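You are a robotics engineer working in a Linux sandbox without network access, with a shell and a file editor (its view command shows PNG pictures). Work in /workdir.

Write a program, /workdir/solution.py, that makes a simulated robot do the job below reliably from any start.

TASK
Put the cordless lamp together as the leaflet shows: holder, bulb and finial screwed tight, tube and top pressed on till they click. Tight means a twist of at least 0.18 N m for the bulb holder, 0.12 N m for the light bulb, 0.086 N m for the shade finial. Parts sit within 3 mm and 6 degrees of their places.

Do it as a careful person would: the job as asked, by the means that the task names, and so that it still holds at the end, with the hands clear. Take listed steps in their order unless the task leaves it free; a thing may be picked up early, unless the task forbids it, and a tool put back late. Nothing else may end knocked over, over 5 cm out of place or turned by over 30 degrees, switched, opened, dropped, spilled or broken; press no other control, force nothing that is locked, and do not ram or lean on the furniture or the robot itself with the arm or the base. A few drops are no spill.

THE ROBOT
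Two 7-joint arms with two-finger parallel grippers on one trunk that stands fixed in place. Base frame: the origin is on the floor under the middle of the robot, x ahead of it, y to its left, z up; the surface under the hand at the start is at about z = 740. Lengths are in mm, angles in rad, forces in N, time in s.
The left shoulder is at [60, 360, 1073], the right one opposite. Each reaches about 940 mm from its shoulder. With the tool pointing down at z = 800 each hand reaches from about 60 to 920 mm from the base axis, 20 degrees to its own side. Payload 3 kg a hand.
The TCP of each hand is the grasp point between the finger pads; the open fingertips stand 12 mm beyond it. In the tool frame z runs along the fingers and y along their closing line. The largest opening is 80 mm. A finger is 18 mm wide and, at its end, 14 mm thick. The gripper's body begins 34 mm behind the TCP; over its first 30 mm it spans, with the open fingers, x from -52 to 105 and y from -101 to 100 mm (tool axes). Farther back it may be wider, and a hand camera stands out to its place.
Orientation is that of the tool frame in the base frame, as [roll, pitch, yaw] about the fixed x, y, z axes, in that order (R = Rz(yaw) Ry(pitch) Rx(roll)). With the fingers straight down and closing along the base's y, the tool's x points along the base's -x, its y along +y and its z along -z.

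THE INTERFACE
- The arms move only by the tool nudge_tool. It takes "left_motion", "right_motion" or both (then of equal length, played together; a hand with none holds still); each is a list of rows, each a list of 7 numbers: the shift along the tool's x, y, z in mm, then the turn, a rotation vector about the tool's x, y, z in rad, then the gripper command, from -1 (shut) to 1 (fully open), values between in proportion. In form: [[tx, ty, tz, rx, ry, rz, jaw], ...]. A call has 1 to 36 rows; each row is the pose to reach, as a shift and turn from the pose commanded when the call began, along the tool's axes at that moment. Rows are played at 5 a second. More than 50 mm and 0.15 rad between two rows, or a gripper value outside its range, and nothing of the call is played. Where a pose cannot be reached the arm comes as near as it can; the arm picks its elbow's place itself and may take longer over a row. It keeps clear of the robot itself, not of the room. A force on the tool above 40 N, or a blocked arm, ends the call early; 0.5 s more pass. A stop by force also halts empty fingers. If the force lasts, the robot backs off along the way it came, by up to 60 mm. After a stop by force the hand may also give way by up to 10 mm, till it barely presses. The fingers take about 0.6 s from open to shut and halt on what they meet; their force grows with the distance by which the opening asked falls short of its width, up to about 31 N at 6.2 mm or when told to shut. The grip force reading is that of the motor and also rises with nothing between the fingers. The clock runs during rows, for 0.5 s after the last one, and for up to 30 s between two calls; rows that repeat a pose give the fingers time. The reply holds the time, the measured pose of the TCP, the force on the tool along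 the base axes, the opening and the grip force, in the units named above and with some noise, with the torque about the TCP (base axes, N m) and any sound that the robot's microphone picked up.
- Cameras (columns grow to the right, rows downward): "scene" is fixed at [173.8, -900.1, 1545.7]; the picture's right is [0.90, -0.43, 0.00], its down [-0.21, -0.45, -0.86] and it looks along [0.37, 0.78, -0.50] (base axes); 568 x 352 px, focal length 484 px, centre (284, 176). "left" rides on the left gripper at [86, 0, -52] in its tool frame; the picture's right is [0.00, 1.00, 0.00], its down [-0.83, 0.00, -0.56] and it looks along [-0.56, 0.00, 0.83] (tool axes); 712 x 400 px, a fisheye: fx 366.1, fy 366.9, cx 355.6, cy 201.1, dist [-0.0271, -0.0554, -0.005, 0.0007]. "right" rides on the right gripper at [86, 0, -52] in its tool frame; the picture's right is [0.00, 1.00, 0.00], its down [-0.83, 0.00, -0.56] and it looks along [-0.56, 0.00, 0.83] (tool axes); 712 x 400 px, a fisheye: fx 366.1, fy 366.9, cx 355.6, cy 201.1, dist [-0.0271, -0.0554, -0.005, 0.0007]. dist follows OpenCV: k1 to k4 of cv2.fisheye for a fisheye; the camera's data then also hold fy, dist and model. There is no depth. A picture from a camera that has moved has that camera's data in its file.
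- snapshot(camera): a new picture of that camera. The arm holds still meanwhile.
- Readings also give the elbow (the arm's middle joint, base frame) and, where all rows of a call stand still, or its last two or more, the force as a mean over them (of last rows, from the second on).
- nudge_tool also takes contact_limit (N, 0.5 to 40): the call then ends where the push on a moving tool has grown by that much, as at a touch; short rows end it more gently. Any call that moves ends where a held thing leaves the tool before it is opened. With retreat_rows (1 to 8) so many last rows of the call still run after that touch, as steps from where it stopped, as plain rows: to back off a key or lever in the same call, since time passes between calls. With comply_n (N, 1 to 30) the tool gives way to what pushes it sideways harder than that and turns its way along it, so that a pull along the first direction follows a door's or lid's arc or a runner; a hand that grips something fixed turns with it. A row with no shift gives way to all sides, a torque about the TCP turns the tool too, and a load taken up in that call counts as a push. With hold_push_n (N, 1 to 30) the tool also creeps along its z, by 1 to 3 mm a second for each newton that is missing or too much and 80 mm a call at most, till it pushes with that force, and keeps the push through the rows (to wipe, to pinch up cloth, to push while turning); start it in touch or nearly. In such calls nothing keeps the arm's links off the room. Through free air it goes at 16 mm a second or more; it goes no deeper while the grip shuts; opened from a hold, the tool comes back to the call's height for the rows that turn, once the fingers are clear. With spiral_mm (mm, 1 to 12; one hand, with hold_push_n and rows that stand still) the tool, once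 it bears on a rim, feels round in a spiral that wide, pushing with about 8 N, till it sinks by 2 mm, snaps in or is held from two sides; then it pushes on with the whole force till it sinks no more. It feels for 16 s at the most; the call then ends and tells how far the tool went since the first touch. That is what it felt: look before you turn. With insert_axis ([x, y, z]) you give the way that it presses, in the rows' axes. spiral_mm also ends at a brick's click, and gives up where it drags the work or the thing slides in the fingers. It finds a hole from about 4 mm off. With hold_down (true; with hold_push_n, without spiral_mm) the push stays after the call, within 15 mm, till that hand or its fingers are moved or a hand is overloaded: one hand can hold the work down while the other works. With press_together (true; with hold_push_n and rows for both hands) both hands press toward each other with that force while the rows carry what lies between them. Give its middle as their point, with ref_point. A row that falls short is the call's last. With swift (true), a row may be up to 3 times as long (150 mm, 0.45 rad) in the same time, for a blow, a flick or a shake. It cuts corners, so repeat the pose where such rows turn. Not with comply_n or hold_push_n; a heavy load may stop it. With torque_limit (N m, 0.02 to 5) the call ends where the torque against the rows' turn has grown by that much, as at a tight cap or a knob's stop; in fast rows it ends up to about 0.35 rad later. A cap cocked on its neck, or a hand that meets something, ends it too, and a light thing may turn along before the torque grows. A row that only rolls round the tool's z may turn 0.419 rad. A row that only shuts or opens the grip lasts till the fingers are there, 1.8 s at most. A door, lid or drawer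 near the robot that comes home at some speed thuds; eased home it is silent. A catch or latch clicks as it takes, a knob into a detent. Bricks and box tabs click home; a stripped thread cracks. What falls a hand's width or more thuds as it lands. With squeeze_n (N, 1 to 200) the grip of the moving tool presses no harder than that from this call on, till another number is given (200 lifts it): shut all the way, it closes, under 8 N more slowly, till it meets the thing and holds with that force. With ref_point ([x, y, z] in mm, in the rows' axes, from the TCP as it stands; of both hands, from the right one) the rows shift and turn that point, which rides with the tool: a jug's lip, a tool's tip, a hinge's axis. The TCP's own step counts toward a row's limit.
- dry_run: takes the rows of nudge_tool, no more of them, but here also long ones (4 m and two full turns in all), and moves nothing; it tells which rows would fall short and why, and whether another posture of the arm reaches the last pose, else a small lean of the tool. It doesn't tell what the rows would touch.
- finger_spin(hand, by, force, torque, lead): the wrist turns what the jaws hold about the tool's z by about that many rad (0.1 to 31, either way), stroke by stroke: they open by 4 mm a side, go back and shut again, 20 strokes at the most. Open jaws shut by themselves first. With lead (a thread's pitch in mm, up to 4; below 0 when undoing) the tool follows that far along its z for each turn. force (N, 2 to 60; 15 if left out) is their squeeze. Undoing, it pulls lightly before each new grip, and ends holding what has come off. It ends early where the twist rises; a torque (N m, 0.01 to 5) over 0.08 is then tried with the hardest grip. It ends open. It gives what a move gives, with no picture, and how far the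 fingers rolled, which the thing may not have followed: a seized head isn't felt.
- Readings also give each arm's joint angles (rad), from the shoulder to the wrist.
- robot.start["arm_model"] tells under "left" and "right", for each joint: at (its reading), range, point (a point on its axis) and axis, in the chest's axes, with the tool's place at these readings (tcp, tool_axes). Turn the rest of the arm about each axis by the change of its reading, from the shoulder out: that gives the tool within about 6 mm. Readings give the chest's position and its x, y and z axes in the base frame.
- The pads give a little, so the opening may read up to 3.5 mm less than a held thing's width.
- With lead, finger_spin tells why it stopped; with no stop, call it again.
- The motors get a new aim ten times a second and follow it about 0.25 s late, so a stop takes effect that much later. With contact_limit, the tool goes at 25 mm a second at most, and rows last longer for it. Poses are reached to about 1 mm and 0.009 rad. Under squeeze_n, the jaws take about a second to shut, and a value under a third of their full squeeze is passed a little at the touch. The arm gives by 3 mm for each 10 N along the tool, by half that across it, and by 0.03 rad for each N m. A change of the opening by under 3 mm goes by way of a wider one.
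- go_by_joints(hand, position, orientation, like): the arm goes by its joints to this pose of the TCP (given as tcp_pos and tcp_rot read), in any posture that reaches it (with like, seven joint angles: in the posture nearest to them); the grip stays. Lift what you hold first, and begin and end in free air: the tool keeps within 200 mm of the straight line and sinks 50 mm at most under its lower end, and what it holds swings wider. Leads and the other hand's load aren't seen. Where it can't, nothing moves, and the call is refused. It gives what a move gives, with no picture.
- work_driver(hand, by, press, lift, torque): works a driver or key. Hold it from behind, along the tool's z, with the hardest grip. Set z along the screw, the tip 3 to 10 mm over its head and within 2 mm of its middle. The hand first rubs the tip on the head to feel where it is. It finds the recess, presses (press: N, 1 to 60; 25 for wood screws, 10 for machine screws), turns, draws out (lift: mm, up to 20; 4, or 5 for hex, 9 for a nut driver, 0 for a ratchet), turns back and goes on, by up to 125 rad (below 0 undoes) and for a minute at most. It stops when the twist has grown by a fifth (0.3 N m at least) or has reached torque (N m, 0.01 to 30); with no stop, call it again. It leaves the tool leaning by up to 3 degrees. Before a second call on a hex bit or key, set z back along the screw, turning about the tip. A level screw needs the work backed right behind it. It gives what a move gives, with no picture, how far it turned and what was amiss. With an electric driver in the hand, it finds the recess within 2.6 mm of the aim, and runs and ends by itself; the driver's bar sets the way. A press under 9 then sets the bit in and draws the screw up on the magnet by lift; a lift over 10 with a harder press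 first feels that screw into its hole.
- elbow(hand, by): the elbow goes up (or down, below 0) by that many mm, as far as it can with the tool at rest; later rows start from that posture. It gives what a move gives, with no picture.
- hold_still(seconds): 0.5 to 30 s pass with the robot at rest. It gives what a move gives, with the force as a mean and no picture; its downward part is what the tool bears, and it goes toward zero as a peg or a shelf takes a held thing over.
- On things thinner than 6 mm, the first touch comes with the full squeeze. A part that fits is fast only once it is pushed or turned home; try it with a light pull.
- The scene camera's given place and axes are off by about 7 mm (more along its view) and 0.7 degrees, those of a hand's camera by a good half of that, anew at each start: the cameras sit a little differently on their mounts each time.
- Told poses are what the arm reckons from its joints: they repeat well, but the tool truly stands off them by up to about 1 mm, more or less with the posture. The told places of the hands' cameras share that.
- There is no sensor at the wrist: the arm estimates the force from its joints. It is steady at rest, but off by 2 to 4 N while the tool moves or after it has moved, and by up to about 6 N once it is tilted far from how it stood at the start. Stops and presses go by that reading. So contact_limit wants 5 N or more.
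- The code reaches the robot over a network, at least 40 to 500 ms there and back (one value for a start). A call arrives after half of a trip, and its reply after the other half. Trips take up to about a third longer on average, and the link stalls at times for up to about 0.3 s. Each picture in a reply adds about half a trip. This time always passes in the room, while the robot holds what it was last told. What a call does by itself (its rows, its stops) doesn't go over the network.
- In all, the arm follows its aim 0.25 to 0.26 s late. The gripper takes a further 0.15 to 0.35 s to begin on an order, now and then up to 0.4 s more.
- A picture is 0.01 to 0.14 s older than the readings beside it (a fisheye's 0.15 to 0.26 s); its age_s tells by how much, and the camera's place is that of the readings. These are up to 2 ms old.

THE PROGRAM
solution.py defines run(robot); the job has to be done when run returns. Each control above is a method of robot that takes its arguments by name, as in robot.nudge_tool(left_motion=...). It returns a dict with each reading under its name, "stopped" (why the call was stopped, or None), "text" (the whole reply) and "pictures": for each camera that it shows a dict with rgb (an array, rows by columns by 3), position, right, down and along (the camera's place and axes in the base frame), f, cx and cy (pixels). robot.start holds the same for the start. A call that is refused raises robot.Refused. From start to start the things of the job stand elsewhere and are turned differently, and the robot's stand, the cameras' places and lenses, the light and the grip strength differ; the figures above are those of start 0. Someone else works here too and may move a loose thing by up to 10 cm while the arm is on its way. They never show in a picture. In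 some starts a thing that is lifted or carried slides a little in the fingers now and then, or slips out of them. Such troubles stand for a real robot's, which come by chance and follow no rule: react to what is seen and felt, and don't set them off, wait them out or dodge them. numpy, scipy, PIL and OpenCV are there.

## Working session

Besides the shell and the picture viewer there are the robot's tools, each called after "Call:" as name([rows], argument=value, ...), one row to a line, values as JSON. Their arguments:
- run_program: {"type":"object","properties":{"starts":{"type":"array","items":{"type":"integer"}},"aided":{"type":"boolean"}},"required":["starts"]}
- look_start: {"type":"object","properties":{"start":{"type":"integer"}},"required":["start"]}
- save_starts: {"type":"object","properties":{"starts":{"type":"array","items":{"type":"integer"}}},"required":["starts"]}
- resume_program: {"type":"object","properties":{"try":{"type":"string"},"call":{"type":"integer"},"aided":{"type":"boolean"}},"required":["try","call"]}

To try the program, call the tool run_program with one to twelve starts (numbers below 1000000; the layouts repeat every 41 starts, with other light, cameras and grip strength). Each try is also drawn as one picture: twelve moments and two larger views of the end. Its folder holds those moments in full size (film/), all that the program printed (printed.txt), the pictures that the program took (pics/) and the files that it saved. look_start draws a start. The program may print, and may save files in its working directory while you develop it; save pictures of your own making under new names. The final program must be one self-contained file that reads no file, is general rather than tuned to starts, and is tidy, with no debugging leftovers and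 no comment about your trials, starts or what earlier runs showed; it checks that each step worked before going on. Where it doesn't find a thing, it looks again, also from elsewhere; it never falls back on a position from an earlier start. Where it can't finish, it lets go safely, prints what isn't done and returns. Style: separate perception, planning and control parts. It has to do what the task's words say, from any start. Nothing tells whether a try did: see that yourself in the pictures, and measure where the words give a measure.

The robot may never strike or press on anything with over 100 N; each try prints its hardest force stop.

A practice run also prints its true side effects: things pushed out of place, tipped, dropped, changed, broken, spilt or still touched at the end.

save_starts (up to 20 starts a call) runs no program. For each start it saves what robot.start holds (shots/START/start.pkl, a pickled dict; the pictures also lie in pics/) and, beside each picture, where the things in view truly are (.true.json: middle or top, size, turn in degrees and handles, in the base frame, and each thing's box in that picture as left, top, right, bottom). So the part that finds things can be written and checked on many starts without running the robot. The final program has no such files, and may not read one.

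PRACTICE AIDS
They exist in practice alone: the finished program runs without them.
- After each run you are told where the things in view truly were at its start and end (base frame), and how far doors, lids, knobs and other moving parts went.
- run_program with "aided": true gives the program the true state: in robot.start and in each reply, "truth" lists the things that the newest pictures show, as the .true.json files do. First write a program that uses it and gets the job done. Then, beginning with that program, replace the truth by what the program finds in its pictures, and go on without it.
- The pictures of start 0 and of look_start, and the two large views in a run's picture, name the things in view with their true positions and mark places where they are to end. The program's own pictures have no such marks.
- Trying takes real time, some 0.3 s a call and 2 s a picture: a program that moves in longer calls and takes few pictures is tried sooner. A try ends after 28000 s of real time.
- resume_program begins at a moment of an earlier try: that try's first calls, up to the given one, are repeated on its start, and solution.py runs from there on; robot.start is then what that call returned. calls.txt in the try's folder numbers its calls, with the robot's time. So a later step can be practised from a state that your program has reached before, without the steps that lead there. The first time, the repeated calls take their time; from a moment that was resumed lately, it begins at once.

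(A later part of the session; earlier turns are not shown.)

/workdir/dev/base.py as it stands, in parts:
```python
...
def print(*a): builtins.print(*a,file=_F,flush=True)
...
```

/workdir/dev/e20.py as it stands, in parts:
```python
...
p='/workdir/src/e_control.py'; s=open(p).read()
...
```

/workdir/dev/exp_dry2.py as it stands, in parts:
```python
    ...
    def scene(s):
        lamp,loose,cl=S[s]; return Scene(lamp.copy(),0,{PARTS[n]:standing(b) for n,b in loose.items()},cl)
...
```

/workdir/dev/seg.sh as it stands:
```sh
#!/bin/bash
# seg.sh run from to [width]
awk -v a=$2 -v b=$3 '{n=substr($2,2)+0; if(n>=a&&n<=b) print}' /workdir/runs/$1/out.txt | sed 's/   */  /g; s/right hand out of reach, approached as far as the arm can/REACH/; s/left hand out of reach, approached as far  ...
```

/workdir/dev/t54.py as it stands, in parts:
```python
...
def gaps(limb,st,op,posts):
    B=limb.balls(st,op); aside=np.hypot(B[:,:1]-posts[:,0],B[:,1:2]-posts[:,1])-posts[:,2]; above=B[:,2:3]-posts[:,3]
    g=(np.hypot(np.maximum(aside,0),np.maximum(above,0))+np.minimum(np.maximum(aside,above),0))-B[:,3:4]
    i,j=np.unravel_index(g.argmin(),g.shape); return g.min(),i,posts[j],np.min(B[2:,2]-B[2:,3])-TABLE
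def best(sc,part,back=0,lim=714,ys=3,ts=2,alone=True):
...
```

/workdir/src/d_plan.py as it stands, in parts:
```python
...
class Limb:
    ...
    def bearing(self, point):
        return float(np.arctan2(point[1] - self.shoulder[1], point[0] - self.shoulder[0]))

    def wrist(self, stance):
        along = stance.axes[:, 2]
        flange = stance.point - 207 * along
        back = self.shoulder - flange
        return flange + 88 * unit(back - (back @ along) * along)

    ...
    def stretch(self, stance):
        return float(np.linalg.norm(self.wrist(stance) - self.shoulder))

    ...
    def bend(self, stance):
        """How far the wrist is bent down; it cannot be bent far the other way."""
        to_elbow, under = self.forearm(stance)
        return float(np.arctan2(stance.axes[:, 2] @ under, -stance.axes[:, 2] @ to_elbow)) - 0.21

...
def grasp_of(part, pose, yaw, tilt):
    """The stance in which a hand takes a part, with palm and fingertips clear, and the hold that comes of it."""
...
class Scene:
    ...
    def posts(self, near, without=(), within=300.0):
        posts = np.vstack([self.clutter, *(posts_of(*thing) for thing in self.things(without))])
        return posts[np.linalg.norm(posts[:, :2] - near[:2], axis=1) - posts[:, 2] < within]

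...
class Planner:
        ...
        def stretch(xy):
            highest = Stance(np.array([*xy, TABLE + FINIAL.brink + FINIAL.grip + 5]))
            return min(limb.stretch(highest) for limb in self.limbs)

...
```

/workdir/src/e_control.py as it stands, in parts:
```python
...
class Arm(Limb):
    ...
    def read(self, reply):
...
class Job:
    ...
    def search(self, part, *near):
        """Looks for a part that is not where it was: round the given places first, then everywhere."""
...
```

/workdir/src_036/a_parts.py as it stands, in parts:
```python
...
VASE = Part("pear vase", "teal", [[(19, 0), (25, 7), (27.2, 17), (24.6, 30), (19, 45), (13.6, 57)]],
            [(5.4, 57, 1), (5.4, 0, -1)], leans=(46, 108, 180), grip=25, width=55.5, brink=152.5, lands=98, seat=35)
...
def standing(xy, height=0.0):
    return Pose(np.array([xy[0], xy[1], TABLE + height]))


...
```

View /workdir/runs/041_start175/film/11_397s.png

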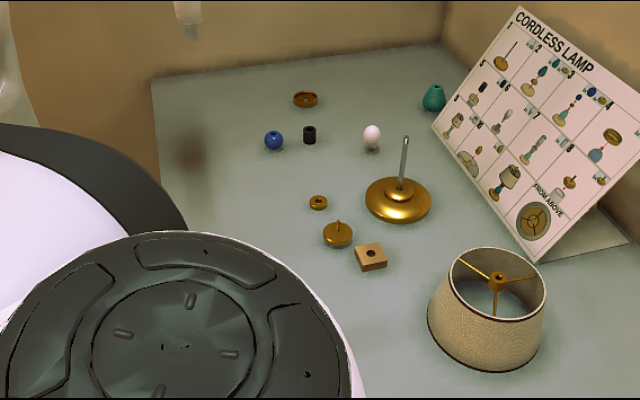

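```bash
cd /workdir/dev; cat > t55.py <<'E'
from t54 import *
sc=scene(11); print(sc.lamp,{p.name:q.base[:2] for p,q in sc.loose.items()})
sc.loose[VASE]=standing((932,434))
c=sc.clutter; near=c[np.linalg.norm(c[:,:2]-[932,434],axis=1)<130]; print(near)
print(best(sc,VASE), best(sc,VASE,0,719), best(sc,VASE,6,719))
l=limbs[0]; b=l.bearing(np.array([932,434.]))
for t in range(-60,61,10):
  for yaw in (b,b-np.pi):
    st,h=grasp_of(VASE,sc.loose[VASE],yaw,np.radians(t)); print(t,round(np.degrees(yaw)),st.point,'stretch %.0f bend %.2f'%(l.stretch(st),l.bend(st)),gaps(l,st,h.opening,sc.posts(st.point,(VASE,))))
E
python3 t55.py
```

```text
[729.02 148.39] {'round bead': array([539.11, 382.39]), 'light bulb': array([734.29, 316.22]), 'spacer ring': array([580.75, 180.8 ]), 'studded top': array([589.94,  88.16]), 'bulb holder': array([617.62, 381.37]), 'gallery dish': array([649.82, 537.57]), 'shade finial': array([852.32,  57.2 ]), 'seat disc': array([582.71, -67.  ]), 'pear vase': array([844.21, 454.39]), 'opal tube': array([ 486.08, -121.25]), 'lamp shade': array([ 751.31, -142.07])}
[[ 896.    314.4     4.    748.  ]
 [ 896.    328.27    4.    748.  ]
 [ 896.    342.13    4.    748.  ]
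 [ 896.    356.      4.    748.  ]
 [ 906.    314.4     4.    768.  ]
 [ 906.    328.27    4.    768.  ]
 [ 906.    342.13    4.    768.  ]
 [ 906.    356.      4.    768.  ]
 [ 916.    314.4     4.    788.  ]
 [ 916.    328.27    4.    788.  ]
 [ 916.    342.13    4.    788.  ]
 [ 916.    356.      4.    788.  ]
 [ 926.    314.4     4.    808.  ]
 [ 926.    328.27    4.    808.  ]
 [ 926.    342.13    4.    808.  ]
 [ 926.    356.      4.    808.  ]
 [ 936.    314.4     4.    828.  ]
 [ 936.    328.27    4.    828.  ]
 [ 936.    342.13    4.    828.  ]
 [ 936.    356.      4.    828.  ]
 [ 946.    314.4     4.    848.  ]
 [ 946.    328.27    4.    848.  ]
 [ 946.    342.13    4.    848.  ]
 [ 946.    356.      4.    848.  ]
 [ 956.    314.4     4.    868.  ]
 [ 956.    328.27    4.    868.  ]
 [ 956.    342.13    4.    868.  ]
 [ 956.    356.      4.    868.  ]
 [ 966.    314.4     4.    888.  ]
 [ 966.    328.27    4.    888.  ]
 [ 966.    342.13    4.    888.  ]
 [ 966.    356.      4.    888.  ]
 [ 976.    314.4     4.    908.  ]
 [ 976.    328.27    4.    908.  ]
 [ 976.    342.13    4.    908.  ]
 [ 976.    356.      4.    908.  ]
 [ 986.    328.27    4.    928.  ]
 [ 986.    342.13    4.    928.  ]
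 [ 986.    356.      4.    928.  ]
 [ 996.    328.27    4.    948.  ]
 [ 996.    342.13    4.    948.  ]
 [ 996.    356.      4.    948.  ]
 [1006.    328.27    4.    968.  ]
 [1006.    342.13    4.    968.  ]
 [1006.    356.      4.    968.  ]
 [1016.    342.13    4.    988.  ]
 [1016.    356.      4.    988.  ]
 [1026.    356.      4.   1005.  ]]
2 left y-175 t56 ball41 top88 3 left y-19 t-32 ball7 top88 20 left y-28 t-34 ball7 top88
-60 5 [932.   434.   766.79] stretch 709 bend -0.25 (np.float64(-40.34570894284626), np.int64(62), array([734.29, 316.22,  17.3 , 794.75]), np.float64(-45.308311744384014))
-60 -175 [932.   434.   766.79] stretch 1018 bend 2.28 (np.float64(-52.99718392365537), np.int64(60), array([1104.,  448.,    4.,  940.]), np.float64(-45.308311744384014))
-50 5 [932.   434.   767.61] stretch 702 bend -0.06 (np.float64(-17.320897425748726), np.int64(66), array([734.29, 316.22,  12.3 , 798.75]), np.float64(-28.927876229813478))
-50 -175 [932.   434.   767.61] stretch 983 bend 2.13 (np.float64(-51.19355910975297), np.int64(61), array([1112.,  456.,    4.,  940.]), np.float64(-28.927876229813478))
-40 5 [930.88 433.9  767.98] stretch 703 bend 0.18 (np.float64(-4.112091537887234), np.int64(6), array([946.  , 342.13,   4.  , 848.  ]), np.float64(-11.42540588240729))
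-40 -175 [933.12 434.1  767.98] stretch 946 bend 1.96 (np.float64(-43.533188775994006), np.int64(66), array([1016.,  356.,    4.,  988.]), np.float64(-11.42540588240729))
-30 5 [930.5  433.87 767.89] stretch 714 bend 0.49 (np.float64(-5.726940048382893), np.int64(51), array([936., 356.,   4., 828.]), np.float64(6.667295593006429))
-30 -175 [933.5  434.13 767.89] stretch 908 bend 1.79 (np.float64(-23.380485283730007), np.int64(54), array([976., 356.,   4., 908.]), np.float64(6.667295593006429))
-20 5 [930.9  433.91 768.03] stretch 734 bend 0.82 (np.float64(-14.055979742804354), np.int64(51), array([936., 356.,   4., 828.]), np.float64(25.47334715909949))
-20 -175 [933.1  434.09 768.03] stretch 868 bend 1.62 (np.float64(-24.593166998041383), np.int64(54), array([956., 356.,   4., 868.]), np.float64(25.47334715909949))
-10 5 [931.59 433.97 767.34] stretch 761 bend 1.03 (np.float64(-19.534612837861804), np.int64(51), array([946., 356.,   4., 848.]), np.float64(28.15706772345095))
-10 -175 [932.41 434.03 767.34] stretch 829 bend 1.43 (np.float64(-26.05345268038571), np.int64(54), array([946., 356.,   4., 848.]), np.float64(28.15706772345095))
0 5 [932.  434.  765.5] stretch 794 bend 1.23 (np.float64(-25.922230570504194), np.int64(51), array([946., 356.,   4., 848.]), np.float64(26.5))
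0 -175 [932.  434.  765.5] stretch 794 bend 1.23 (np.float64(-21.860966513009597), np.int64(54), array([946., 356.,   4., 848.]), np.float64(26.5))
10 5 [932.41 434.03 767.34] stretch 829 bend 1.43 (np.float64(-25.217594057557793), np.int64(51), array([956., 356.,   4., 868.]), np.float64(28.15706772345095))
10 -175 [931.59 433.97 767.34] stretch 761 bend 1.03 (np.float64(-16.35317407881753), np.int64(54), array([936., 356.,   4., 828.]), np.float64(28.15706772345095))
20 5 [933.1  434.09 768.03] stretch 868 bend 1.62 (np.float64(-23.917184103397044), np.int64(51), array([966., 356.,   4., 888.]), np.float64(28.303660730446836))
20 -175 [930.9  433.91 768.03] stretch 734 bend 0.82 (np.float64(-8.139098261788131), np.int64(54), array([936., 356.,   4., 828.]), np.float64(28.303660730446836))
30 5 [933.5  434.13 767.89] stretch 908 bend 1.79 (np.float64(-22.579324344937397), np.int64(51), array([976., 356.,   4., 908.]), np.float64(27.284609690826528))
30 -175 [930.5  433.87 767.89] stretch 714 bend 0.49 (np.float64(-5.679752962556549), np.int64(41), array([946.  , 342.13,   4.  , 848.  ]), np.float64(27.284609690826528))
40 5 [933.12 434.1  767.98] stretch 946 bend 1.96 (np.float64(-43.533188775994006), np.int64(66), array([1016.,  356.,    4.,  988.]), np.float64(22.642337430979296))
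40 -175 [930.88 433.9  767.98] stretch 703 bend 0.18 (np.float64(-4.372535464248464), np.int64(41), array([936.  , 342.13,   4.  , 828.  ]), np.float64(22.642337430979296))
50 5 [932.   434.   767.61] stretch 983 bend 2.13 (np.float64(-51.19355910975297), np.int64(61), array([1112.,  456.,    4.,  940.]), np.float64(11.672479255492362))
50 -175 [932.   434.   767.61] stretch 702 bend -0.06 (np.float64(-17.320897425748726), np.int64(66), array([734.29, 316.22,  12.3 , 798.75]), np.float64(11.672479255492362))
60 5 [932.   434.   766.79] stretch 1018 bend 2.28 (np.float64(-52.99718392365537), np.int64(60), array([1104.,  448.,    4.,  940.]), np.float64(0.5910346561912547))
60 -175 [932.   434.   766.79] stretch 709 bend -0.25 (np.float64(-40.34570894284634), np.int64(62), array([734.29, 316.22,  17.3 , 794.75]), np.float64(-1.9160068989705223))
```

```bash
cd /workdir; dev/seg.sh 041_start113 60 112 230 | grep -v dry | head -90
```

```text
  94.5 #60  . r 2  [ 379.5 -120.2 1090.1] F [-1.5, 0.5, 1.5] w 79.9 0.0 j0.58,-0.36,0.01 e-378  
  96.9 #61  . r go_by_joints  [ 520.  -380.1 1090.1] F [1.5, -0.7, -2.1] w 79.9 0.1 j-0.03,-0.27,-0.01 e-361  
  98.0 #62  . r 3  [ 520.  -379.7 1060. ] F [-1.8, 0.8, 0.0] w 79.9 0.1 j-0.03,-0.25,-0.01 e-360  
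 100.6 #64  . r 9  [ 740.8 -300.6 1060.6] F [-0.8, -0.5, -0.3] w 79.9 0.0 j0.03,0.43,0.07 e-348  
 105.6 #66  . r 21  [ 721.9 -130.3 1060. ] F [1.0, -0.5, 1.1] w 79.9 0.2 j0.49,0.50,-0.20 e-269  
 106.8 #67  . r 3  [ 720.6 -119.7 1060.4] F [0.7, -0.8, -0.1] w 79.9 0.1 j0.51,0.51,-0.21 e-266  
 109.1 #69  . r 8  [ 519.5 -100.5 1060.3] F [-0.9, 0.3, -0.7] w 79.9 0.0 j0.62,-0.05,-0.11 e-328  
 109.1 #70  = survey  -> [10] 
 109.1 #70  > bring_foot_in_reach 
 109.1 #70  = bring_foot_in_reach  -> True 
 109.1 #70  > install seat disc
 109.1 #71  > carry_out plan(shade finial right c15.1 <[836.6 -37.1 760.7] y203 t26> -> [ 520. -220.] y47 t26)
 109.1 #71  > take plan(shade finial right c15.1 <[836.6 -37.1 760.7] y203 t26> -> [ 520. -220.] y47 t26)
 127.6 #72  . r 21  [711.7 -62.1 980.6] F [1.9, 0.4, 1.1] w 79.9 0.0 j0.47,0.66,0.03 e-240  
 131.6 #73  . r 17  [837.  -37.5 867.5] F [-1.0, 0.4, -3.1] w 79.9 0.1 j0.14,1.06,0.38 e-286  
 131.6 #73  > sighted right shade finial <[836.6 -37.1 740. ] lean 0 head 0> 12
 131.6 #74  = sighted  -> <[836.6 -38.4 740. ] lean 0 head 0> TRUTH [836.0, -37.0] z[740.0, 768.0] tilt0
 133.0 #75  . r 3  [836.8 -38.7 798.1] F [0.1, 0.3, 0.4] w 79.9 0.0 j0.16,1.20,0.35 e-279  
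 133.0 #75  > sighted right shade finial <[836.6 -38.4 740. ] lean 0 head 0> 5
 133.0 #76  = sighted  -> <[836.4 -38.3 740. ] lean 0 head 0> TRUTH [836.0, -37.0] z[740.0, 768.0] tilt0
 134.7 #77  . r 2  [837.1 -37.8 791.2] F [4.2, 0.3, 5.0] w 47.0 0.0 j0.15,1.22,0.37 e-280  
 135.7 #78  . r 2  [837.2 -38.  790.8] F [4.8, 0.5, 6.3] w 47.0 0.0 j0.16,1.22,0.37 e-280  
 136.7 #79  . r 2  [836.9 -38.4 790.9] F [9.0, 0.5, 7.5] w 47.0 0.1 j0.16,1.22,0.36 e-280  
 137.8 #80  . r 5 {'contact_limit': 8.0} [837.3 -38.1 788.5] F [1.7, 0.5, -0.4] w 47.0 0.0 j0.16,1.23,0.37 e-280 STOP: 2 (right hand):  changed by as muc 
 138.8 #81  . r 5 {'contact_limit': 8.0} [838.  -37.8 788.3] F [1.5, 0.2, -2.4] w 47.0 0.0 j0.16,1.23,0.36 e-278 STOP: 2 (right hand):  changed by as muc 
 141.0 #82  . r 8  [835.5 -36.5 929.7] F [0.8, -0.2, 0.4] w 47.0 0.1 j0.12,0.96,0.42 e-291  
 142.3 #83  . r 1  [835.5 -36.3 929.6] F [0.1, -0.4, -0.2] w 79.9 0.2 j0.12,0.96,0.42 e-291  
 142.3 #83  > search shade finial [836.4 -38.3]
 143.4 #84  . r 2  [835.7 -35.9 960. ] F [-1.4, 1.6, -0.5] w 79.9 0.2 j0.11,0.92,0.45 e-292  
 144.8 #85  . r go_by_joints  [836.7 -37.  960. ] F [-0.5, 2.1, -2.6] w 79.9 0.0 j0.30,0.87,0.14 e-262  
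 149.6 #86  . r 21  [754.  -37.4 965.2] F [0.3, 0.5, -0.4] w 79.9 0.0 j0.55,1.05,-0.24 e-213  
 152.7 #87  . r 12  [775.9  -8.6 936.1] F [-0.1, 1.3, 1.0] w 79.9 0.1 j0.60,1.10,-0.35 e-205  
 153.9 #89  . r 2  [773.5 -10.7 966.9] F [0.1, 0.9, 0.2] w 79.9 0.1 j0.63,1.07,-0.43 e-202  
 155.4 #90  . r go_by_joints  [773.1 -10.8 966.7] F [2.1, 0.2, 1.4] w 79.9 0.1 j0.47,1.03,-0.04 e-220  
 157.8 #91  . r 9  [777.  -62.5 937.5] F [1.3, 0.3, -0.5] w 79.9 0.2 j0.35,0.91,0.07 e-250  
 160.5 #93  . r 10  [ 815.  -101.  937.4] F [0.3, -0.4, -2.1] w 79.9 0.0 j0.25,1.09,0.19 e-265  
 160.5 #94  = find_anyhow shade finial [3] -> shade finial <[836.6 -37.6 740. ] lean 0 head 0> 0.81 TRUTH [836.0, -37.0] z[740.0, 768.0] tilt0
 160.5 #94  ! take Setback the shade finial could not be gripped
 160.5 #94  ! carry_out Setback the shade finial could not be gripped
 160.5 #94  ! install Setback the shade finial could not be gripped
 160.5 #94  > install seat disc
 160.5 #95  > carry_out plan(shade finial right c18.3 <[836.6 -37.6 760.7] y203 t26> -> [ 520. -220.] y47 t26)
 160.5 #95  > take plan(shade finial right c18.3 <[836.6 -37.6 760.7] y203 t26> -> [ 520. -220.] y47 t26)
 171.1 #96  . r 21  [836.6 -37.2 867.7] F [-0.6, -0.8, -0.9] w 79.9 0.0 j0.10,1.07,0.43 e-293  
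 171.1 #96  > sighted right shade finial <[836.6 -37.6 740. ] lean 0 head 0> 12
 171.1 #97  = sighted  -> <[836.6 -38.3 740. ] lean 0 head 0> TRUTH [836.0, -37.0] z[740.0, 768.0] tilt0
 172.6 #98  . r 3  [836.7 -38.5 798.2] F [2.5, 1.5, -0.2] w 79.9 0.1 j0.13,1.21,0.40 e-286  
 172.6 #98  > sighted right shade finial <[836.6 -38.3 740. ] lean 0 head 0> 5
 172.6 #99  = sighted  -> <[836.3 -38.6 740. ] lean 0 head 0> TRUTH [836.0, -37.0] z[740.0, 768.0] tilt0
 174.3 #100  . r 2  [836.4 -38.6 790.9] F [4.8, 2.1, 5.1] w 47.0 0.0 j0.13,1.23,0.41 e-285  
 175.3 #101  . r 5 {'contact_limit': 8.0} [836.6 -39.  790. ] F [0.7, 0.1, -0.5] w 47.0 0.0 j0.13,1.24,0.41 e-285 STOP: 2 (right hand):  changed by as muc 
 177.3 #102  . r 7  [836.3 -38.5 929.2] F [1.6, 0.0, -2.0] w 47.0 0.1 j0.08,0.98,0.48 e-297  
 178.5 #103  . r 1  [836.3 -38.7 929.1] F [1.6, -0.2, -2.1] w 79.9 0.0 j0.08,0.98,0.48 e-297  
 178.5 #103  > search shade finial [836.3 -38.6]
 179.5 #104  . r 2  [836.4 -38.6 959.3] F [0.0, 1.7, -1.3] w 79.9 0.0 j0.07,0.94,0.50 e-299  
 180.9 #105  . r go_by_joints  [836.2 -39.2 960.1] F [-2.1, 0.8, -3.0] w 79.9 0.1 j0.29,0.87,0.14 e-263  
 185.7 #106  . r 21  [754.  -37.9 964.6] F [-1.0, 0.8, -0.5] w 79.9 0.1 j0.54,1.05,-0.24 e-214  
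 188.7 #107  . r 12  [777.3  -8.5 936.2] F [0.3, -1.6, 0.5] w 79.9 0.0 j0.59,1.11,-0.34 e-206  
 189.8 #109  . r 2  [773.3 -10.3 966.6] F [0.6, -1.3, -0.1] w 79.9 0.0 j0.60,1.06,-0.35 e-207  
 191.2 #110  . r go_by_joints  [773.1 -10.6 966.9] F [1.1, 0.8, -2.4] w 79.9 0.1 j0.48,1.04,-0.05 e-218  
 193.6 #111  . r 9  [777.6 -63.1 936.4] F [0.6, 0.8, -0.2] w 79.9 0.1 j0.35,0.91,0.07 e-252  
```

View /workdir/runs/041_start113/film.png

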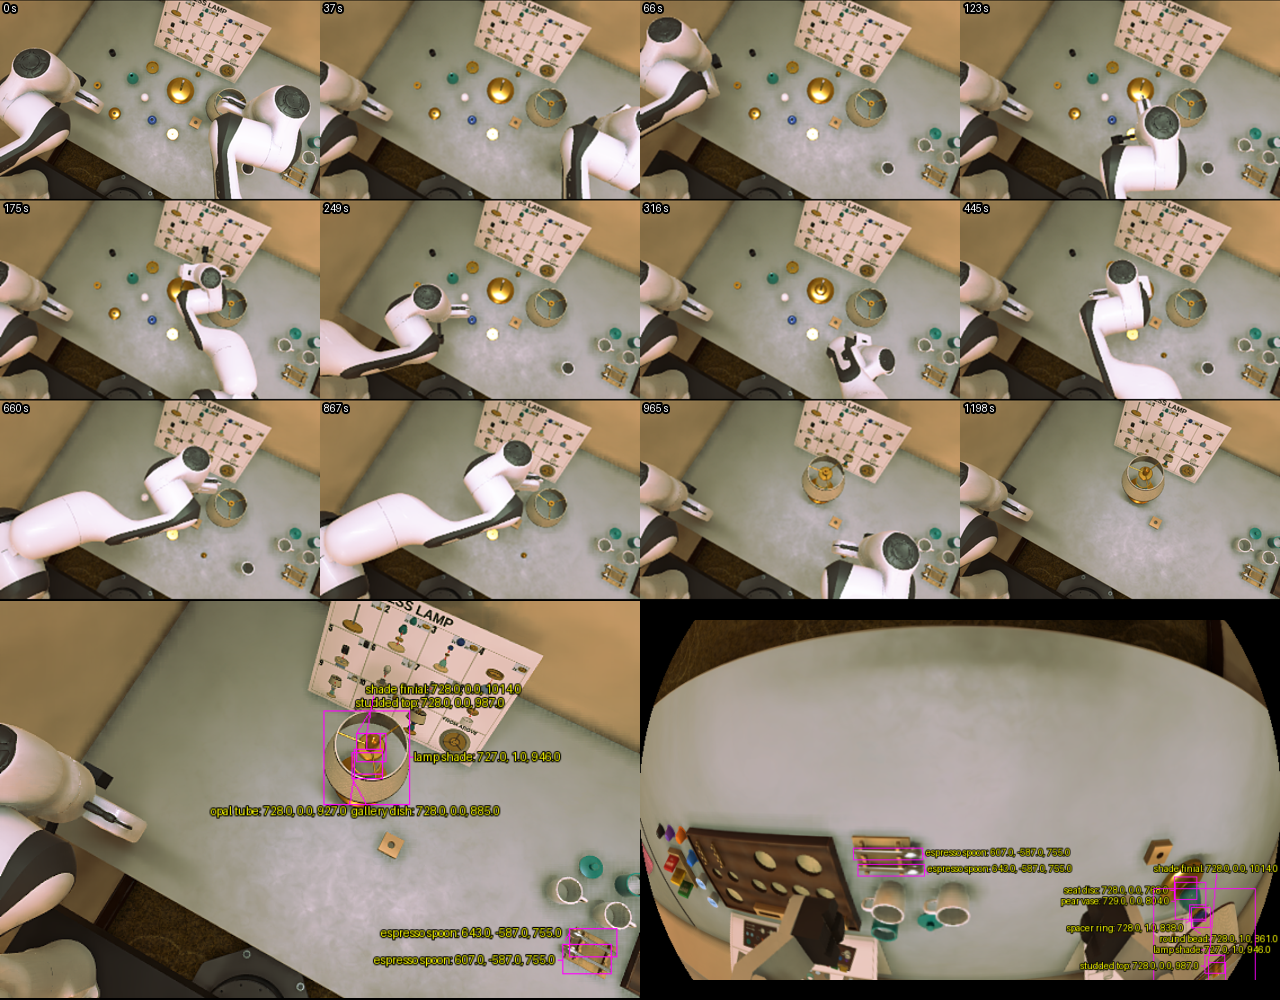

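```bash
cd /workdir; python3 - <<'E'
import cv2,glob,numpy as np
f=sorted(glob.glob('runs/041_start113/film/*'))
ims=[cv2.imread(x) for x in f]; print(ims[0].shape,f)
def crop(i,x,y,w=200,h=200): return cv2.resize(ims[i][y:y+h,x:x+w],None,fx=2,fy=2,interpolation=cv2.INTER_CUBIC)
out=np.vstack([np.hstack([crop(4,310,70),crop(5,110,140),crop(6,340,200)]),np.hstack([crop(7,220,90),crop(1,0,100),crop(10,350,200)])])
cv2.imwrite('view/wrist.png',out)
E
```

```text
(400, 640, 3) ['runs/041_start113/film/00_0s.png', 'runs/041_start113/film/01_37s.png', 'runs/041_start113/film/02_66s.png', 'runs/041_start113/film/03_123s.png', 'runs/041_start113/film/04_175s.png', 'runs/041_start113/film/05_249s.png', 'runs/041_start113/film/06_316s.png', 'runs/041_start113/film/07_445s.png', 'runs/041_start113/film/08_660s.png', 'runs/041_start113/film/09_867s.png', 'runs/041_start113/film/10_965s.png', 'runs/041_start113/film/11_1198s.png']
```

View /workdir/view/wrist.png

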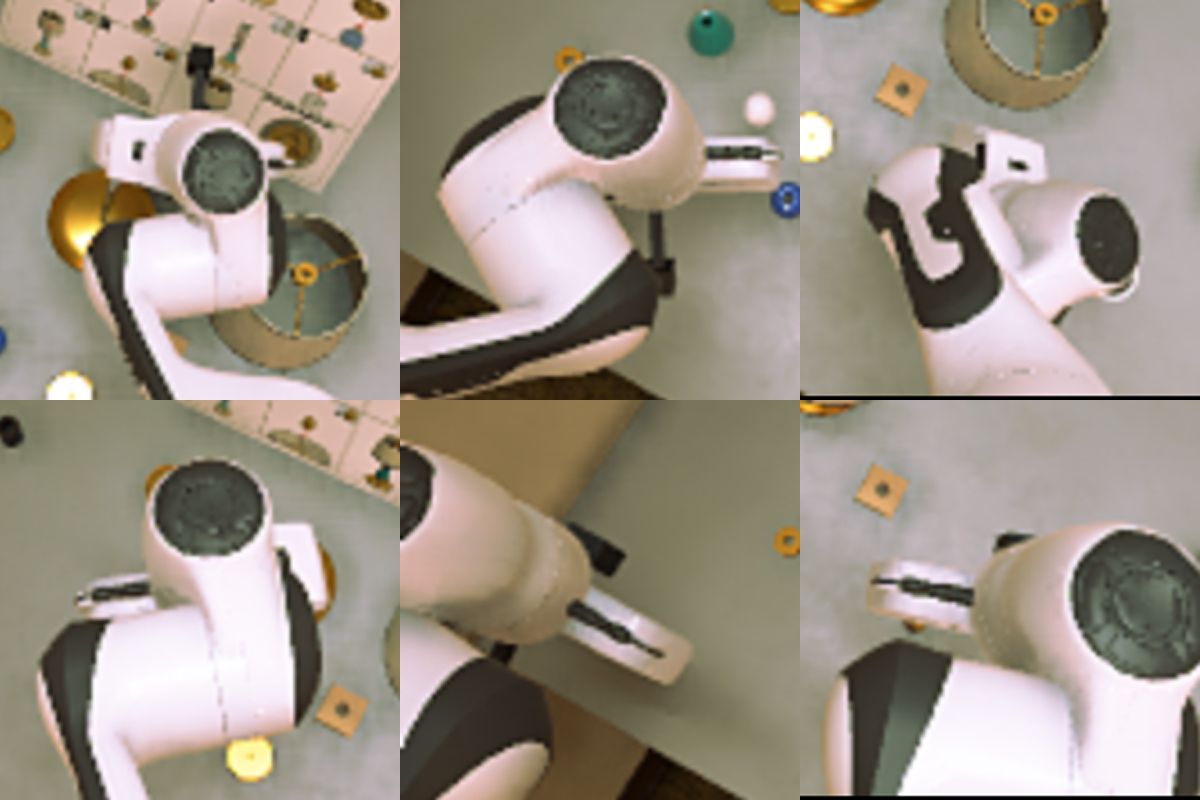

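```bash
cd /workdir; cat > dev/t56.py <<'E'
import glob,re,numpy as np
for d in sorted(glob.glob('/workdir/runs/0[234]*')):
    try: L=open(d+'/out.txt').read().split('\n')
    except OSError: continue
    part=None
    for i,l in enumerate(L):
        m=re.search(r'> install (.*)',l)
        if m: part=m[1]
        if 'spiral_mm' in l:
            pos=lambda s:np.array(re.search(r'\[ *([-\d.]+) +([-\d.]+) +([-\d.]+) *\] F',s).groups(),float)
            a=pos(L[i-1]); b=pos(l)
            print(d.split('/')[-1],part,a,(b-a).round(1),re.search(r'F \[.*?\]',L[i-1])[0],l[l.find('STOP'):][:170] if 'STOP' in l else l[-150:])
E
python3 dev/t56.py | sort -k2,3 | cut -c1-230; dev/seg.sh 041_start183 252 290 200 | grep -v dry | head -70
```

```text
023_start18 bulb holder [678.7  49.9 917.2] [-1.3 -0.1 -3.8] F [0.1, 0.5, -1.0] STOP:stopped in row 6 (left hand): it sank and bears again, or is held from ['the left tool went since the first touch: [-1.2, -0.2, 0.8]']
024_start42 bulb holder [761.3 -87.2 917.3] [-3.2 -2.4 -3.2] F [-0.9, -1.3, 0.4] STOP:stopped in row 6 (right hand): it sank and bears again, or is held fro ['the right tool went since the first touch: [-3.3, -3.0, -3.1]']
024_start52 bulb holder [728.4 148.7 917.2] [-2.   0.  -4.4] F [1.4, -1.5, 2.6] STOP:stopped in row 6 (left hand): it sank and bears again, or is held from ['the left tool went since the first touch: [-2.3, 0.1, -4.1]']
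026_start42 bulb holder [759.6 -87.1 916.5] [-2.1 -1.2 -4.1] F [-0.5, -1.6, -0.5] STOP:stopped in row 6 (right hand): it sank and bears again, or is held fro ['the right tool went since the first touch: [-2.1, -1.6, -4.0]']
026_start54 bulb holder [677.6 -50.5 916.7] [-1.4  0.6 -4.5] F [0.9, 0.1, 0.5] STOP:stopped in row 6 (left hand): it sank and bears again, or is held from ['the left tool went since the first touch: [-1.5, 0.8, -4.6]']
027_start83 bulb holder [760.6 -84.1 918.4] [-5.7  1.8 -4.6] F [0.2, 0.6, 1.1] al_mm': 4} [754.9 -82.3 913.8] F [7.7, -5.8, 7.6] w 27.5 21.6 j0.44,0.80,-0.09 e-244  ['the right tool went since the first touch: [-5.0, 1.9, -3.7]']
027_start86 bulb holder [676.8 -50.5 917.5] [-0.4  0.8 -5.3] F [-0.3, 1.5, -1.2] STOP:stopped in row 6 (left hand): it sank and bears again, or is held from ['the left tool went since the first touch: [-0.5, 0.6, -5.0]']
027_start88 bulb holder [678.1  49.3 917. ] [-3.   1.1 -3.9] F [-2.7, -0.1, 2.5] STOP:stopped in row 6 (left hand): it sank and bears again, or is held from ['the left tool went since the first touch: [-2.9, 0.7, -3.9]']
035_start62 bulb holder [678.3 100.1 916.6] [-1.2  0.4 -4.3] F [-0.4, 1.4, 2.0] STOP:stopped in row 6 (left hand): it sank and bears again, or is held from ['the left tool went since the first touch: [-1.4, 0.4, -4.4]']
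035_start63 bulb holder [728.2  49.9 915.9] [-0.3  1.1 -3.7] F [-2.5, 0.7, 0.5] 'spiral_mm': 4} [727.9  51.  912.2] F [3.9, -6.7, 5.1] w 27.5 19.3 j0.30,0.75,0.18 e263  ['the left tool went since the first touch: [0.0, 1.0, 0.1]']
035_start96 bulb holder [678.  150.3 917. ] [-0.9 -0.3 -3.9] F [-1.5, -0.9, -0.2] STOP:stopped in row 6 (left hand): it sank and bears again, or is held from ['the left tool went since the first touch: [-0.8, -0.2, 0.1]']
026_start53 gallery dish [727.   99.8 898.6] [-0.7  0.3  0. ] F [-1.1, 0.6, -0.6] STOP:stopped in row 6 (left hand): it sank and bears again, or is held from ['the left tool went since the first touch: [-0.9, 0.5, 0.0]']
027_start91 gallery dish [728.5 -49.1 905.9] [ -0.4   1.  -12.9] F [-0.1, 0.8, -0.2] STOP:stopped in row 6 (left hand): it sank and bears again, or is held from ['the left tool went since the first touch: [-0.7, 0.9, -12.8]']
034_start26 gallery dish [678.6  99.7 905. ] [ -0.9  -0.2 -12.9] F [-0.7, 0.0, -0.1] STOP:stopped in row 6 (left hand): it sank and bears again, or is held from ['the left tool went since the first touch: [-1.0, 0.0, -12.6]']
034_start134 lamp shade [ 728.9  150.  1029.8] [ -0.4  -1.5 -24.9] F [-2.2, -2.2, 0.8] STOP:stopped in row 6 (right hand): it sank and bears again, or is held fro ['the right tool went since the first touch: [-0.7, -1.3, -24.9]']
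041_start72 lamp shade [ 7.2640e+02 -2.0000e-01  1.0295e+03] [ -1.1  -1.1 -26.2] F [-0.3, 0.2, 0.5] STOP:stopped in row 6 (right hand): it sank and bears again, or is held fro ['the right tool went since the first touch: [-0.8, -1
024_start44 light bulb [6.788e+02 4.000e-01 9.526e+02] [-0.4 -1.2 -3.2] F [2.3, -0.9, -1.8] ral_mm': 4} [678.4  -0.8 949.4] F [2.0, 2.0, 9.4] w 33.6 28.0 j0.39,0.64,0.18 e-250  ['the right tool went since the first touch: [-0.5, -
026_start57 light bulb [6.782e+02 7.000e-01 9.566e+02] [ 1.3 -0.8 -1.8] F [-1.0, 0.6, 1.1] spiral_mm': 4} [679.5  -0.1 954.8] F [-6.4, -3.2, 9.6] w 32.5 34.4 j0.43,0.64,0.12 e244  ['the left tool went since the first touch: [2.4, 
041_start113 light bulb [ 7.278e+02 -3.000e-01  9.530e+02] [ 0.8 -0.1 -3.1] F [-1.3, 1.4, 1.4] piral_mm': 4} [728.6  -0.4 949.9] F [-4.9, 2.7, 7.5] w 32.6 36.9 j0.42,0.81,0.11 e234  ['the left tool went since the first touch: [1.1
041_start118 light bulb [728.6 -50.4 953.4] [ 0. -1. -3.] F [0.4, 0.9, 0.1] al_mm': 4} [728.6 -51.4 950.4] F [-1.5, 0.2, 7.3] w 32.9 28.2 j0.34,0.71,0.12 e-261  ['the right tool went since the first touch: [-0.5, -1.2, -3.0]']
041_start183 light bulb [728.1 -50.7 953.3] [ 1.2  4.8 -2.3] F [-0.2, 2.0, -1.0] ral_mm': 4} [729.3 -45.9 951. ] F [-2.1, -6.7, 8.7] w 32.9 25.8 j0.37,0.73,0.10 e-254  ['the right tool went since the first touch: [1.0, 4.7, -2.0]'
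041_start166 opal tube [727.6  99.6 964.9] [-0.3  0.1 -7.6] F [1.9, -0.6, -0.8] STOP:stopped in row 6 (left hand): it sank and bears again, or is held from ['the left tool went since the first touch: [-0.5, 0.1, -0.8]', 'heard: sn
026_start53 pear vase [727.2  99.8 915.8] [ -0.3   0.2 -57.6] F [-0.1, 0.7, -0.5] STOP:stopped in row 6 (left hand): it sank and bears again, or is held from ['the left tool went since the first touch: [-0.5, 0.0, -57.5]']
023_start12 round bead [728.9  99.9 909.1] [ -2.6  -1.2 -45.9] F [2.3, 1.7, 1.5] STOP:stopped in row 6 (right hand): it sank and bears again, or is held fro ['the right tool went since the first touch: [-1.8, -1.5, 0.0]']
023_start18 seat disc [677.6  50.2 905.6] [ -1.7   0.8 -47.1] F [-1.2, 1.9, -0.3] STOP:stopped in row 6 (left hand): it sank and bears again, or is held from ['the left tool went since the first touch: [-1.8, 0.6, 0.2]']
024_start51 seat disc [677.6  50.1 906. ] [ -1.8   0.9 -48.1] F [1.1, -1.7, 1.5] STOP:stopped in row 6 (left hand): it sank and bears again, or is held from ['the left tool went since the first touch: [-1.9, 1.2, -48.1]']
041_start183 seat disc [728.8 -50.3 904.8] [ -1.5  -0.8 -46.3] F [-0.3, 0.3, -1.0] STOP:stopped in row 6 (right hand): it sank and bears again, or is held fro ['the right tool went since the first touch: [-1.4, -0.8, 0.0]']
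024_start45 shade finial [ 678.7  -49.4 1025.5] [ 0.1 -0.1 -0.1] F [0.9, 1.0, 0.3] _mm': 4} [ 678.8  -49.5 1025.4] F [3.2, -2.6, 8.5] w 22.8 22.4 j0.27,0.49,0.24 e-282  ['the right tool went since the first touch: [0.1, -0.2, -0.1
024_start52 shade finial [ 728.8  148.4 1025.3] [-0.2 -0.9 -0.5] F [0.0, -0.7, 2.4] _mm': 4} [ 728.6  147.5 1024.8] F [3.1, 1.5, 10.1] w 22.5 42.9 j0.40,0.51,-0.12 e280  ['the left tool went since the first touch: [-0.3, -0.4, -0.
025_start13 spacer ring [677.3 -49.7 906.1] [ -0.7   0.3 -48.2] F [-2.3, -0.6, 0.2] STOP:stopped in row 6 (left hand): it sank and bears again, or is held from ['the left tool went since the first touch: [-0.6, 0.2, -48.2]']
034_start125 spacer ring [728.4 100.1 904.8] [ -1.6   0.1 -46.7] F [-0.2, -0.6, 1.2] STOP:stopped in row 6 (left hand): it sank and bears again, or is held from ['the left tool went since the first touch: [-1.5, 0.4, 0.0]']
024_start45 studded top [678.8 -49.7 983.9] [ 4.   0.4 -2.3] F [-0.4, -1.1, 0.9] iral_mm': 4} [682.8 -49.3 981.6] F [-6.7, 0.0, 9.6] w 50.5 21.4 j0.39,0.54,0.08 e-264  ['the right tool went since the first touch: [3.6, 0.0, -2.4]'
026_start60 studded top [729.1 -49.4 984.3] [-0.8  0.6 -3.3] F [0.6, -2.2, 1.6] STOP:stopped in row 6 (right hand): it sank and bears again, or is held fro ['the right tool went since the first touch: [-0.9, 0.3, -3.3]', 'heard: s
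027_start86 studded top [677.6 -50.5 983.7] [-1.1  2.7 -2.6] F [-0.7, 1.4, 1.4] al_mm': 4} [676.5 -47.8 981.1] F [-0.7, -5.4, 9.2] w 50.5 21.1 j0.26,0.54,0.26 e-281  ['the right tool went since the first touch: [-1.2, 2.5, -1.9]']
027_start89 studded top [6.773e+02 7.000e-01 9.845e+02] [ 0.  -0.5 -4.3] F [-1.4, -0.3, 1.1] STOP:stopped in row 6 (right hand): it sank and bears again, or is held fro ['the right tool went since the first touch: [-0.1, -0.6, -4.
027_start90 studded top [678.  150.4 981.8] [ 0.2 -0.2 -0.4] F [-1.9, 1.4, 0.9] piral_mm': 4} [678.2 150.2 981.4] F [0.6, 2.8, 7.8] w 50.6 41.9 j0.49,0.41,-0.19 e279  ['the left tool went since the first touch: [0.1, -0.2, -0.1]']
034_start108 studded top [677.9  99.3 984.4] [ 0.4  1.  -4.2] F [2.9, 0.5, 0.9] STOP:stopped in row 6 (right hand): it sank and bears again, or is held fro ['the right tool went since the first touch: [0.2, 0.7, -3.7]', 'heard: sn
034_start134 studded top [729.2 149.6 983.4] [-1.   0.3 -3.8] F [-2.9, -0.6, 1.5] STOP:stopped in row 6 (left hand): it sank and bears again, or is held from ['the left tool went since the first touch: [-0.8, 0.4, -3.6]', 'heard: 
034_start67 studded top [679.4 100.  983.6] [-0.3  0.9 -3.6] F [-0.9, 2.1, 3.0] STOP:stopped in row 6 (right hand): it sank and bears again, or is held fro ['the right tool went since the first touch: [-0.2, 0.6, -3.5]', 'heard: s
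034_start69 studded top [677.6 150.1 984.4] [-0.7 -0.3 -4.3] F [-1.5, -0.1, 1.8] STOP:stopped in row 6 (left hand): it sank and bears again, or is held from ['the left tool went since the first touch: [-0.5, -0.3, -4.0]', 'heard: 
041_start77 studded top [729.5 -49.9 984.8] [-1.4 -1.2 -4.6] F [-0.7, 1.4, 3.1] STOP:stopped in row 6 (right hand): it sank and bears again, or is held fro ['the right tool went since the first touch: [-1.5, -1.1, -4.4]', 'heard: 
041_start80 studded top [679.  149.3 983.7] [-1.1  0.1 -4. ] F [-0.7, 1.9, 1.1] STOP:stopped in row 6 (left hand): it sank and bears again, or is held from ['the left tool went since the first touch: [-1.1, 0.0, -3.8]', 'heard: sn
 483.8 #252  = depth_in_hand light bulb [-0.3 -0.  41.9] [ 0.  0. -1.] -> -2.13 TRUTH [693.0, -169.0] z[740.0, 801.0] tilt0
 483.8 #252  = take  -> -2.13 
 483.8 #252  > mount right 0.43 -2.13
 483.8 #252  = find_lamp 6 [2] [728.9 -51. ] -> [728.9 -50.9] TRUTH [728.0, -50.0] z[740.0, 892.0] tilt0
 486.6 #253  . r 10  [728.4 -50.5 976.5] F [-0.5, 1.5, -0.5] w 32.9 25.6 j0.36,0.69,0.11 e-259  
 486.6 #254  = depth_in_hand light bulb [-0.3 -0.  41.9] [ 0.  0. -1.] -> -2.30 TRUTH [729.0, -51.0] z[934.0, 995.0] tilt0
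 486.6 #254  > insert right [728.9 -50.9] 0.43
 487.9 #255  . r 3 {'contact_limit': 8.0} [729.  -50.9 963.5] F [-0.8, 0.2, -0.8] w 32.9 26.0 j0.36,0.70,0.11 e-259  
 488.9 #256  . r 2  [729.1 -51.1 962.5] F [-0.2, 1.0, -1.0] w 32.9 25.8 j0.36,0.70,0.11 e-259  
 489.9 #257  . r 2  [728.9 -51.  963.5] F [-0.4, 1.0, -1.2] w 32.9 25.7 j0.36,0.70,0.11 e-259  
 492.6 #258  . r 11 {'contact_limit': 6.0} [728.4 -50.6 953.4] F [-0.4, 1.2, -0.6] w 32.9 25.4 j0.36,0.71,0.11 e-257 STOP: 11 (right hand):  changed by as mu 
 494.1 #259  . r 5 {'contact_limit': 6.0} [728.1 -50.7 953.3] F [-0.2, 2.0, -1.0] w 32.9 25.4 j0.36,0.71,0.11 e-258 STOP: 5 (right hand):  changed by as muc 
 511.2 #260  . r 6 {'hold_push_n': 8, 'spiral_mm': 4} [729.3 -45.9 951. ] F [-2.1, -6.7, 8.7] w 32.9 25.8 j0.37,0.73,0.10 e-254  ['the right tool went since the first touch: [1.0, 4.7, -2.0]']
 512.0 #261  . r 1  [727.7 -44.7 950.7] F [-3.2, -3.1, 0.6] w 32.9 26.6 j0.36,0.73,0.11 e-255  
 512.0 #261  > fasten right light bulb
 559.9 #262  . r finger_spin {'by': 12.566370614359172, 'force': 20, 'torque': 0.15, 'lead': 2.8} [731.7 -38.2 957.1] F [-0.3, 0.9, -1.4] w 75.9 0.0 j0.29,0.75,0.22 e-264 STOP:the twist at the wrist r
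 563.3 #263  . r finger_spin {'by': 1.0, 'force': 20, 'torque': 0.192, 'lead': 2.8} [728.  -43.6 956.8] F [-2.0, -1.3, -2.1] w 0.0 3.9 j0.28,0.74,0.22 e-267 STOP:the grip shut on nothing ['fingers rol
 565.0 #264  . r 1  [728.2 -41.  957.6] F [1.0, 0.5, -1.3] w 57.3 0.1 j0.29,0.73,0.21 e-264  
 566.4 #265  . r 4  [727.9 -41.6 999.7] F [0.8, 1.8, -1.5] w 57.3 0.0 j0.29,0.69,0.22 e-266  
 567.5 #266  . r 1  [727.9 -41.5 999.7] F [0.7, 2.4, -1.2] w 80.0 0.0 j0.29,0.69,0.22 e-266  
 567.5 #266  > height_of right light bulb
 567.5 #266  > inspect_lamp right
 570.9 #267  . r 14  [ 672.  -21.9 1008.3] F [1.4, 0.1, 0.6] w 80.0 0.1 j0.50,0.52,0.01 e-250  
 575.0 #269  . r 17  [ 714.2 -112.7 1007.7] F [1.3, 1.2, -0.5] w 80.0 0.1 j0.17,0.54,0.25 e-302  
 575.0 #270  = find_lamp 7 [2] [728.9 -51. ] -> None TRUTH [738.0, -22.0] z[740.0, 892.0] tilt0
 575.0 #270  = find_lamp 7 [2] -> [739.7 -22.1] TRUTH [738.0, -22.0] z[740.0, 892.0] tilt0
 579.4 #271  . r 17  [ 682.2  5.4 1007.1] F [-0.6, 1.2, -1.1] w 80.0 0.1 j0.52,0.60,0.01 e-236  
 582.1 #273  . r 10  [ 681.7  -50.8 1008. ] F [-0.4, 2.0, -0.3] w 80.0 0.1 j0.35,0.51,0.14 e-272  
 584.8 #275  . r 10  [ 726.7  -85.1 1007.7] F [0.9, 0.5, 0.4] w 80.0 0.1 j0.20,0.62,0.26 e-290  
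 584.8 #276  = find_lamp 7 [3] [739.7 -22.1] -> [739.8 -22. ] TRUTH [738.0, -22.0] z[740.0, 892.0] tilt0
 584.8 #276  = inspect_lamp  -> [3] TRUTH [738.0, -22.0] z[740.0, 892.0] tilt0
 584.8 #276  = height_on_lamp light bulb [739.8 -22. ] [3] -> 166.95 TRUTH [738.0, -22.0] z[906.0, 967.0] tilt0
 584.8 #276  = height_of  -> 166.95 TRUTH [738.0, -22.0] z[906.0, 967.0] tilt0
 584.8 #276  > seat_again right light bulb 166.95
 587.6 #277  . r 10  [739.5 -21.8 982.7] F [-1.8, 0.7, 0.0] w 80.0 0.0 j0.39,0.78,0.12 e-245  
 588.6 #278  . r 2  [739.4 -21.9 982.8] F [-1.8, 0.3, -0.7] w 57.0 0.0 j0.39,0.78,0.12 e-245  
 591.0 #279  . r 9 {'contact_limit': 6.0} [739.8 -21.9 949.4] F [-0.8, 0.6, 0.3] w 57.0 0.0 j0.39,0.81,0.11 e-243  
 592.7 #280  . r 1  [739.4 -21.2 949.6] F [-2.7, 3.2, 0.3] w 32.7 25.7 j0.39,0.81,0.11 e-241  
 615.7 #281  . r finger_spin {'by': -6.283185307179586, 'force': 20, 'torque': 0.24, 'lead': -2.8} [738.3 -21.1 956.4] F [0.5, 1.1, 0.4] w 32.9 17.4 j0.10,0.88,0.59 e-286 STOP:it has come off its thre
 615.7 #281  > fasten right light bulb
 658.7 #282  . r finger_spin {'by': 12.566370614359172, 'force': 20, 'torque': 0.15, 'lead': 2.8} [738.3 -21.7 951.3] F [-0.8, 0.9, 0.3] w 50.8 0.2 j0.39,0.80,0.11 e-242  ['fingers rolled: 12.566', 's
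 699.4 #283  . r finger_spin {'by': 12.566370614359172, 'force': 20, 'torque': 0.15, 'lead': 2.8} [738.6 -21.6 947.9] F [0.6, 0.2, -1.7] w 50.6 0.0 j0.47,0.80,-0.01 e-231 STOP:the twist at the wrist r
 712.2 #284  . r finger_spin {'by': 1.0, 'force': 20, 'torque': 0.192, 'lead': 2.8} [738.6 -21.6 948. ] F [-0.2, 1.1, 0.1] w 51.5 0.1 j0.48,0.80,-0.02 e-231 STOP:the twist at the wrist rose to the tor
 713.5 #285  . r 1  [738.6 -21.6 948. ] F [-0.2, 1.1, 0.1] w 57.5 0.1 j0.48,0.80,-0.02 e-231  
 714.9 #286  . r 4  [ 738.6  -21.4 1000. ] F [1.2, 0.2, -1.4] w 57.5 0.0 j0.48,0.76,-0.02 e-233  
 716.0 #287  . r 1  [ 738.6  -21.4 1000. ] F [1.4, -0.1, -1.7] w 80.0 0.1 j0.48,0.76,-0.02 e-233  
 716.0 #287  ! install Setback the light bulb does not sit fast in its place
 716.0 #287  > install light bulb
 716.0 #287  > height_of right light bulb
 716.0 #287  > inspect_lamp right
 717.7 #288  . r 5  [ 681.7  5.  1007.4] F [1.4, 1.4, 0.1] w 80.0 0.1 j0.54,0.60,-0.01 e-234  
 721.8 #290  . r 17  [ 725.9  -85.  1007.1] F [-1.1, -0.6, -0.6] w 80.0 0.0 j0.21,0.61,0.24 e-289  
```

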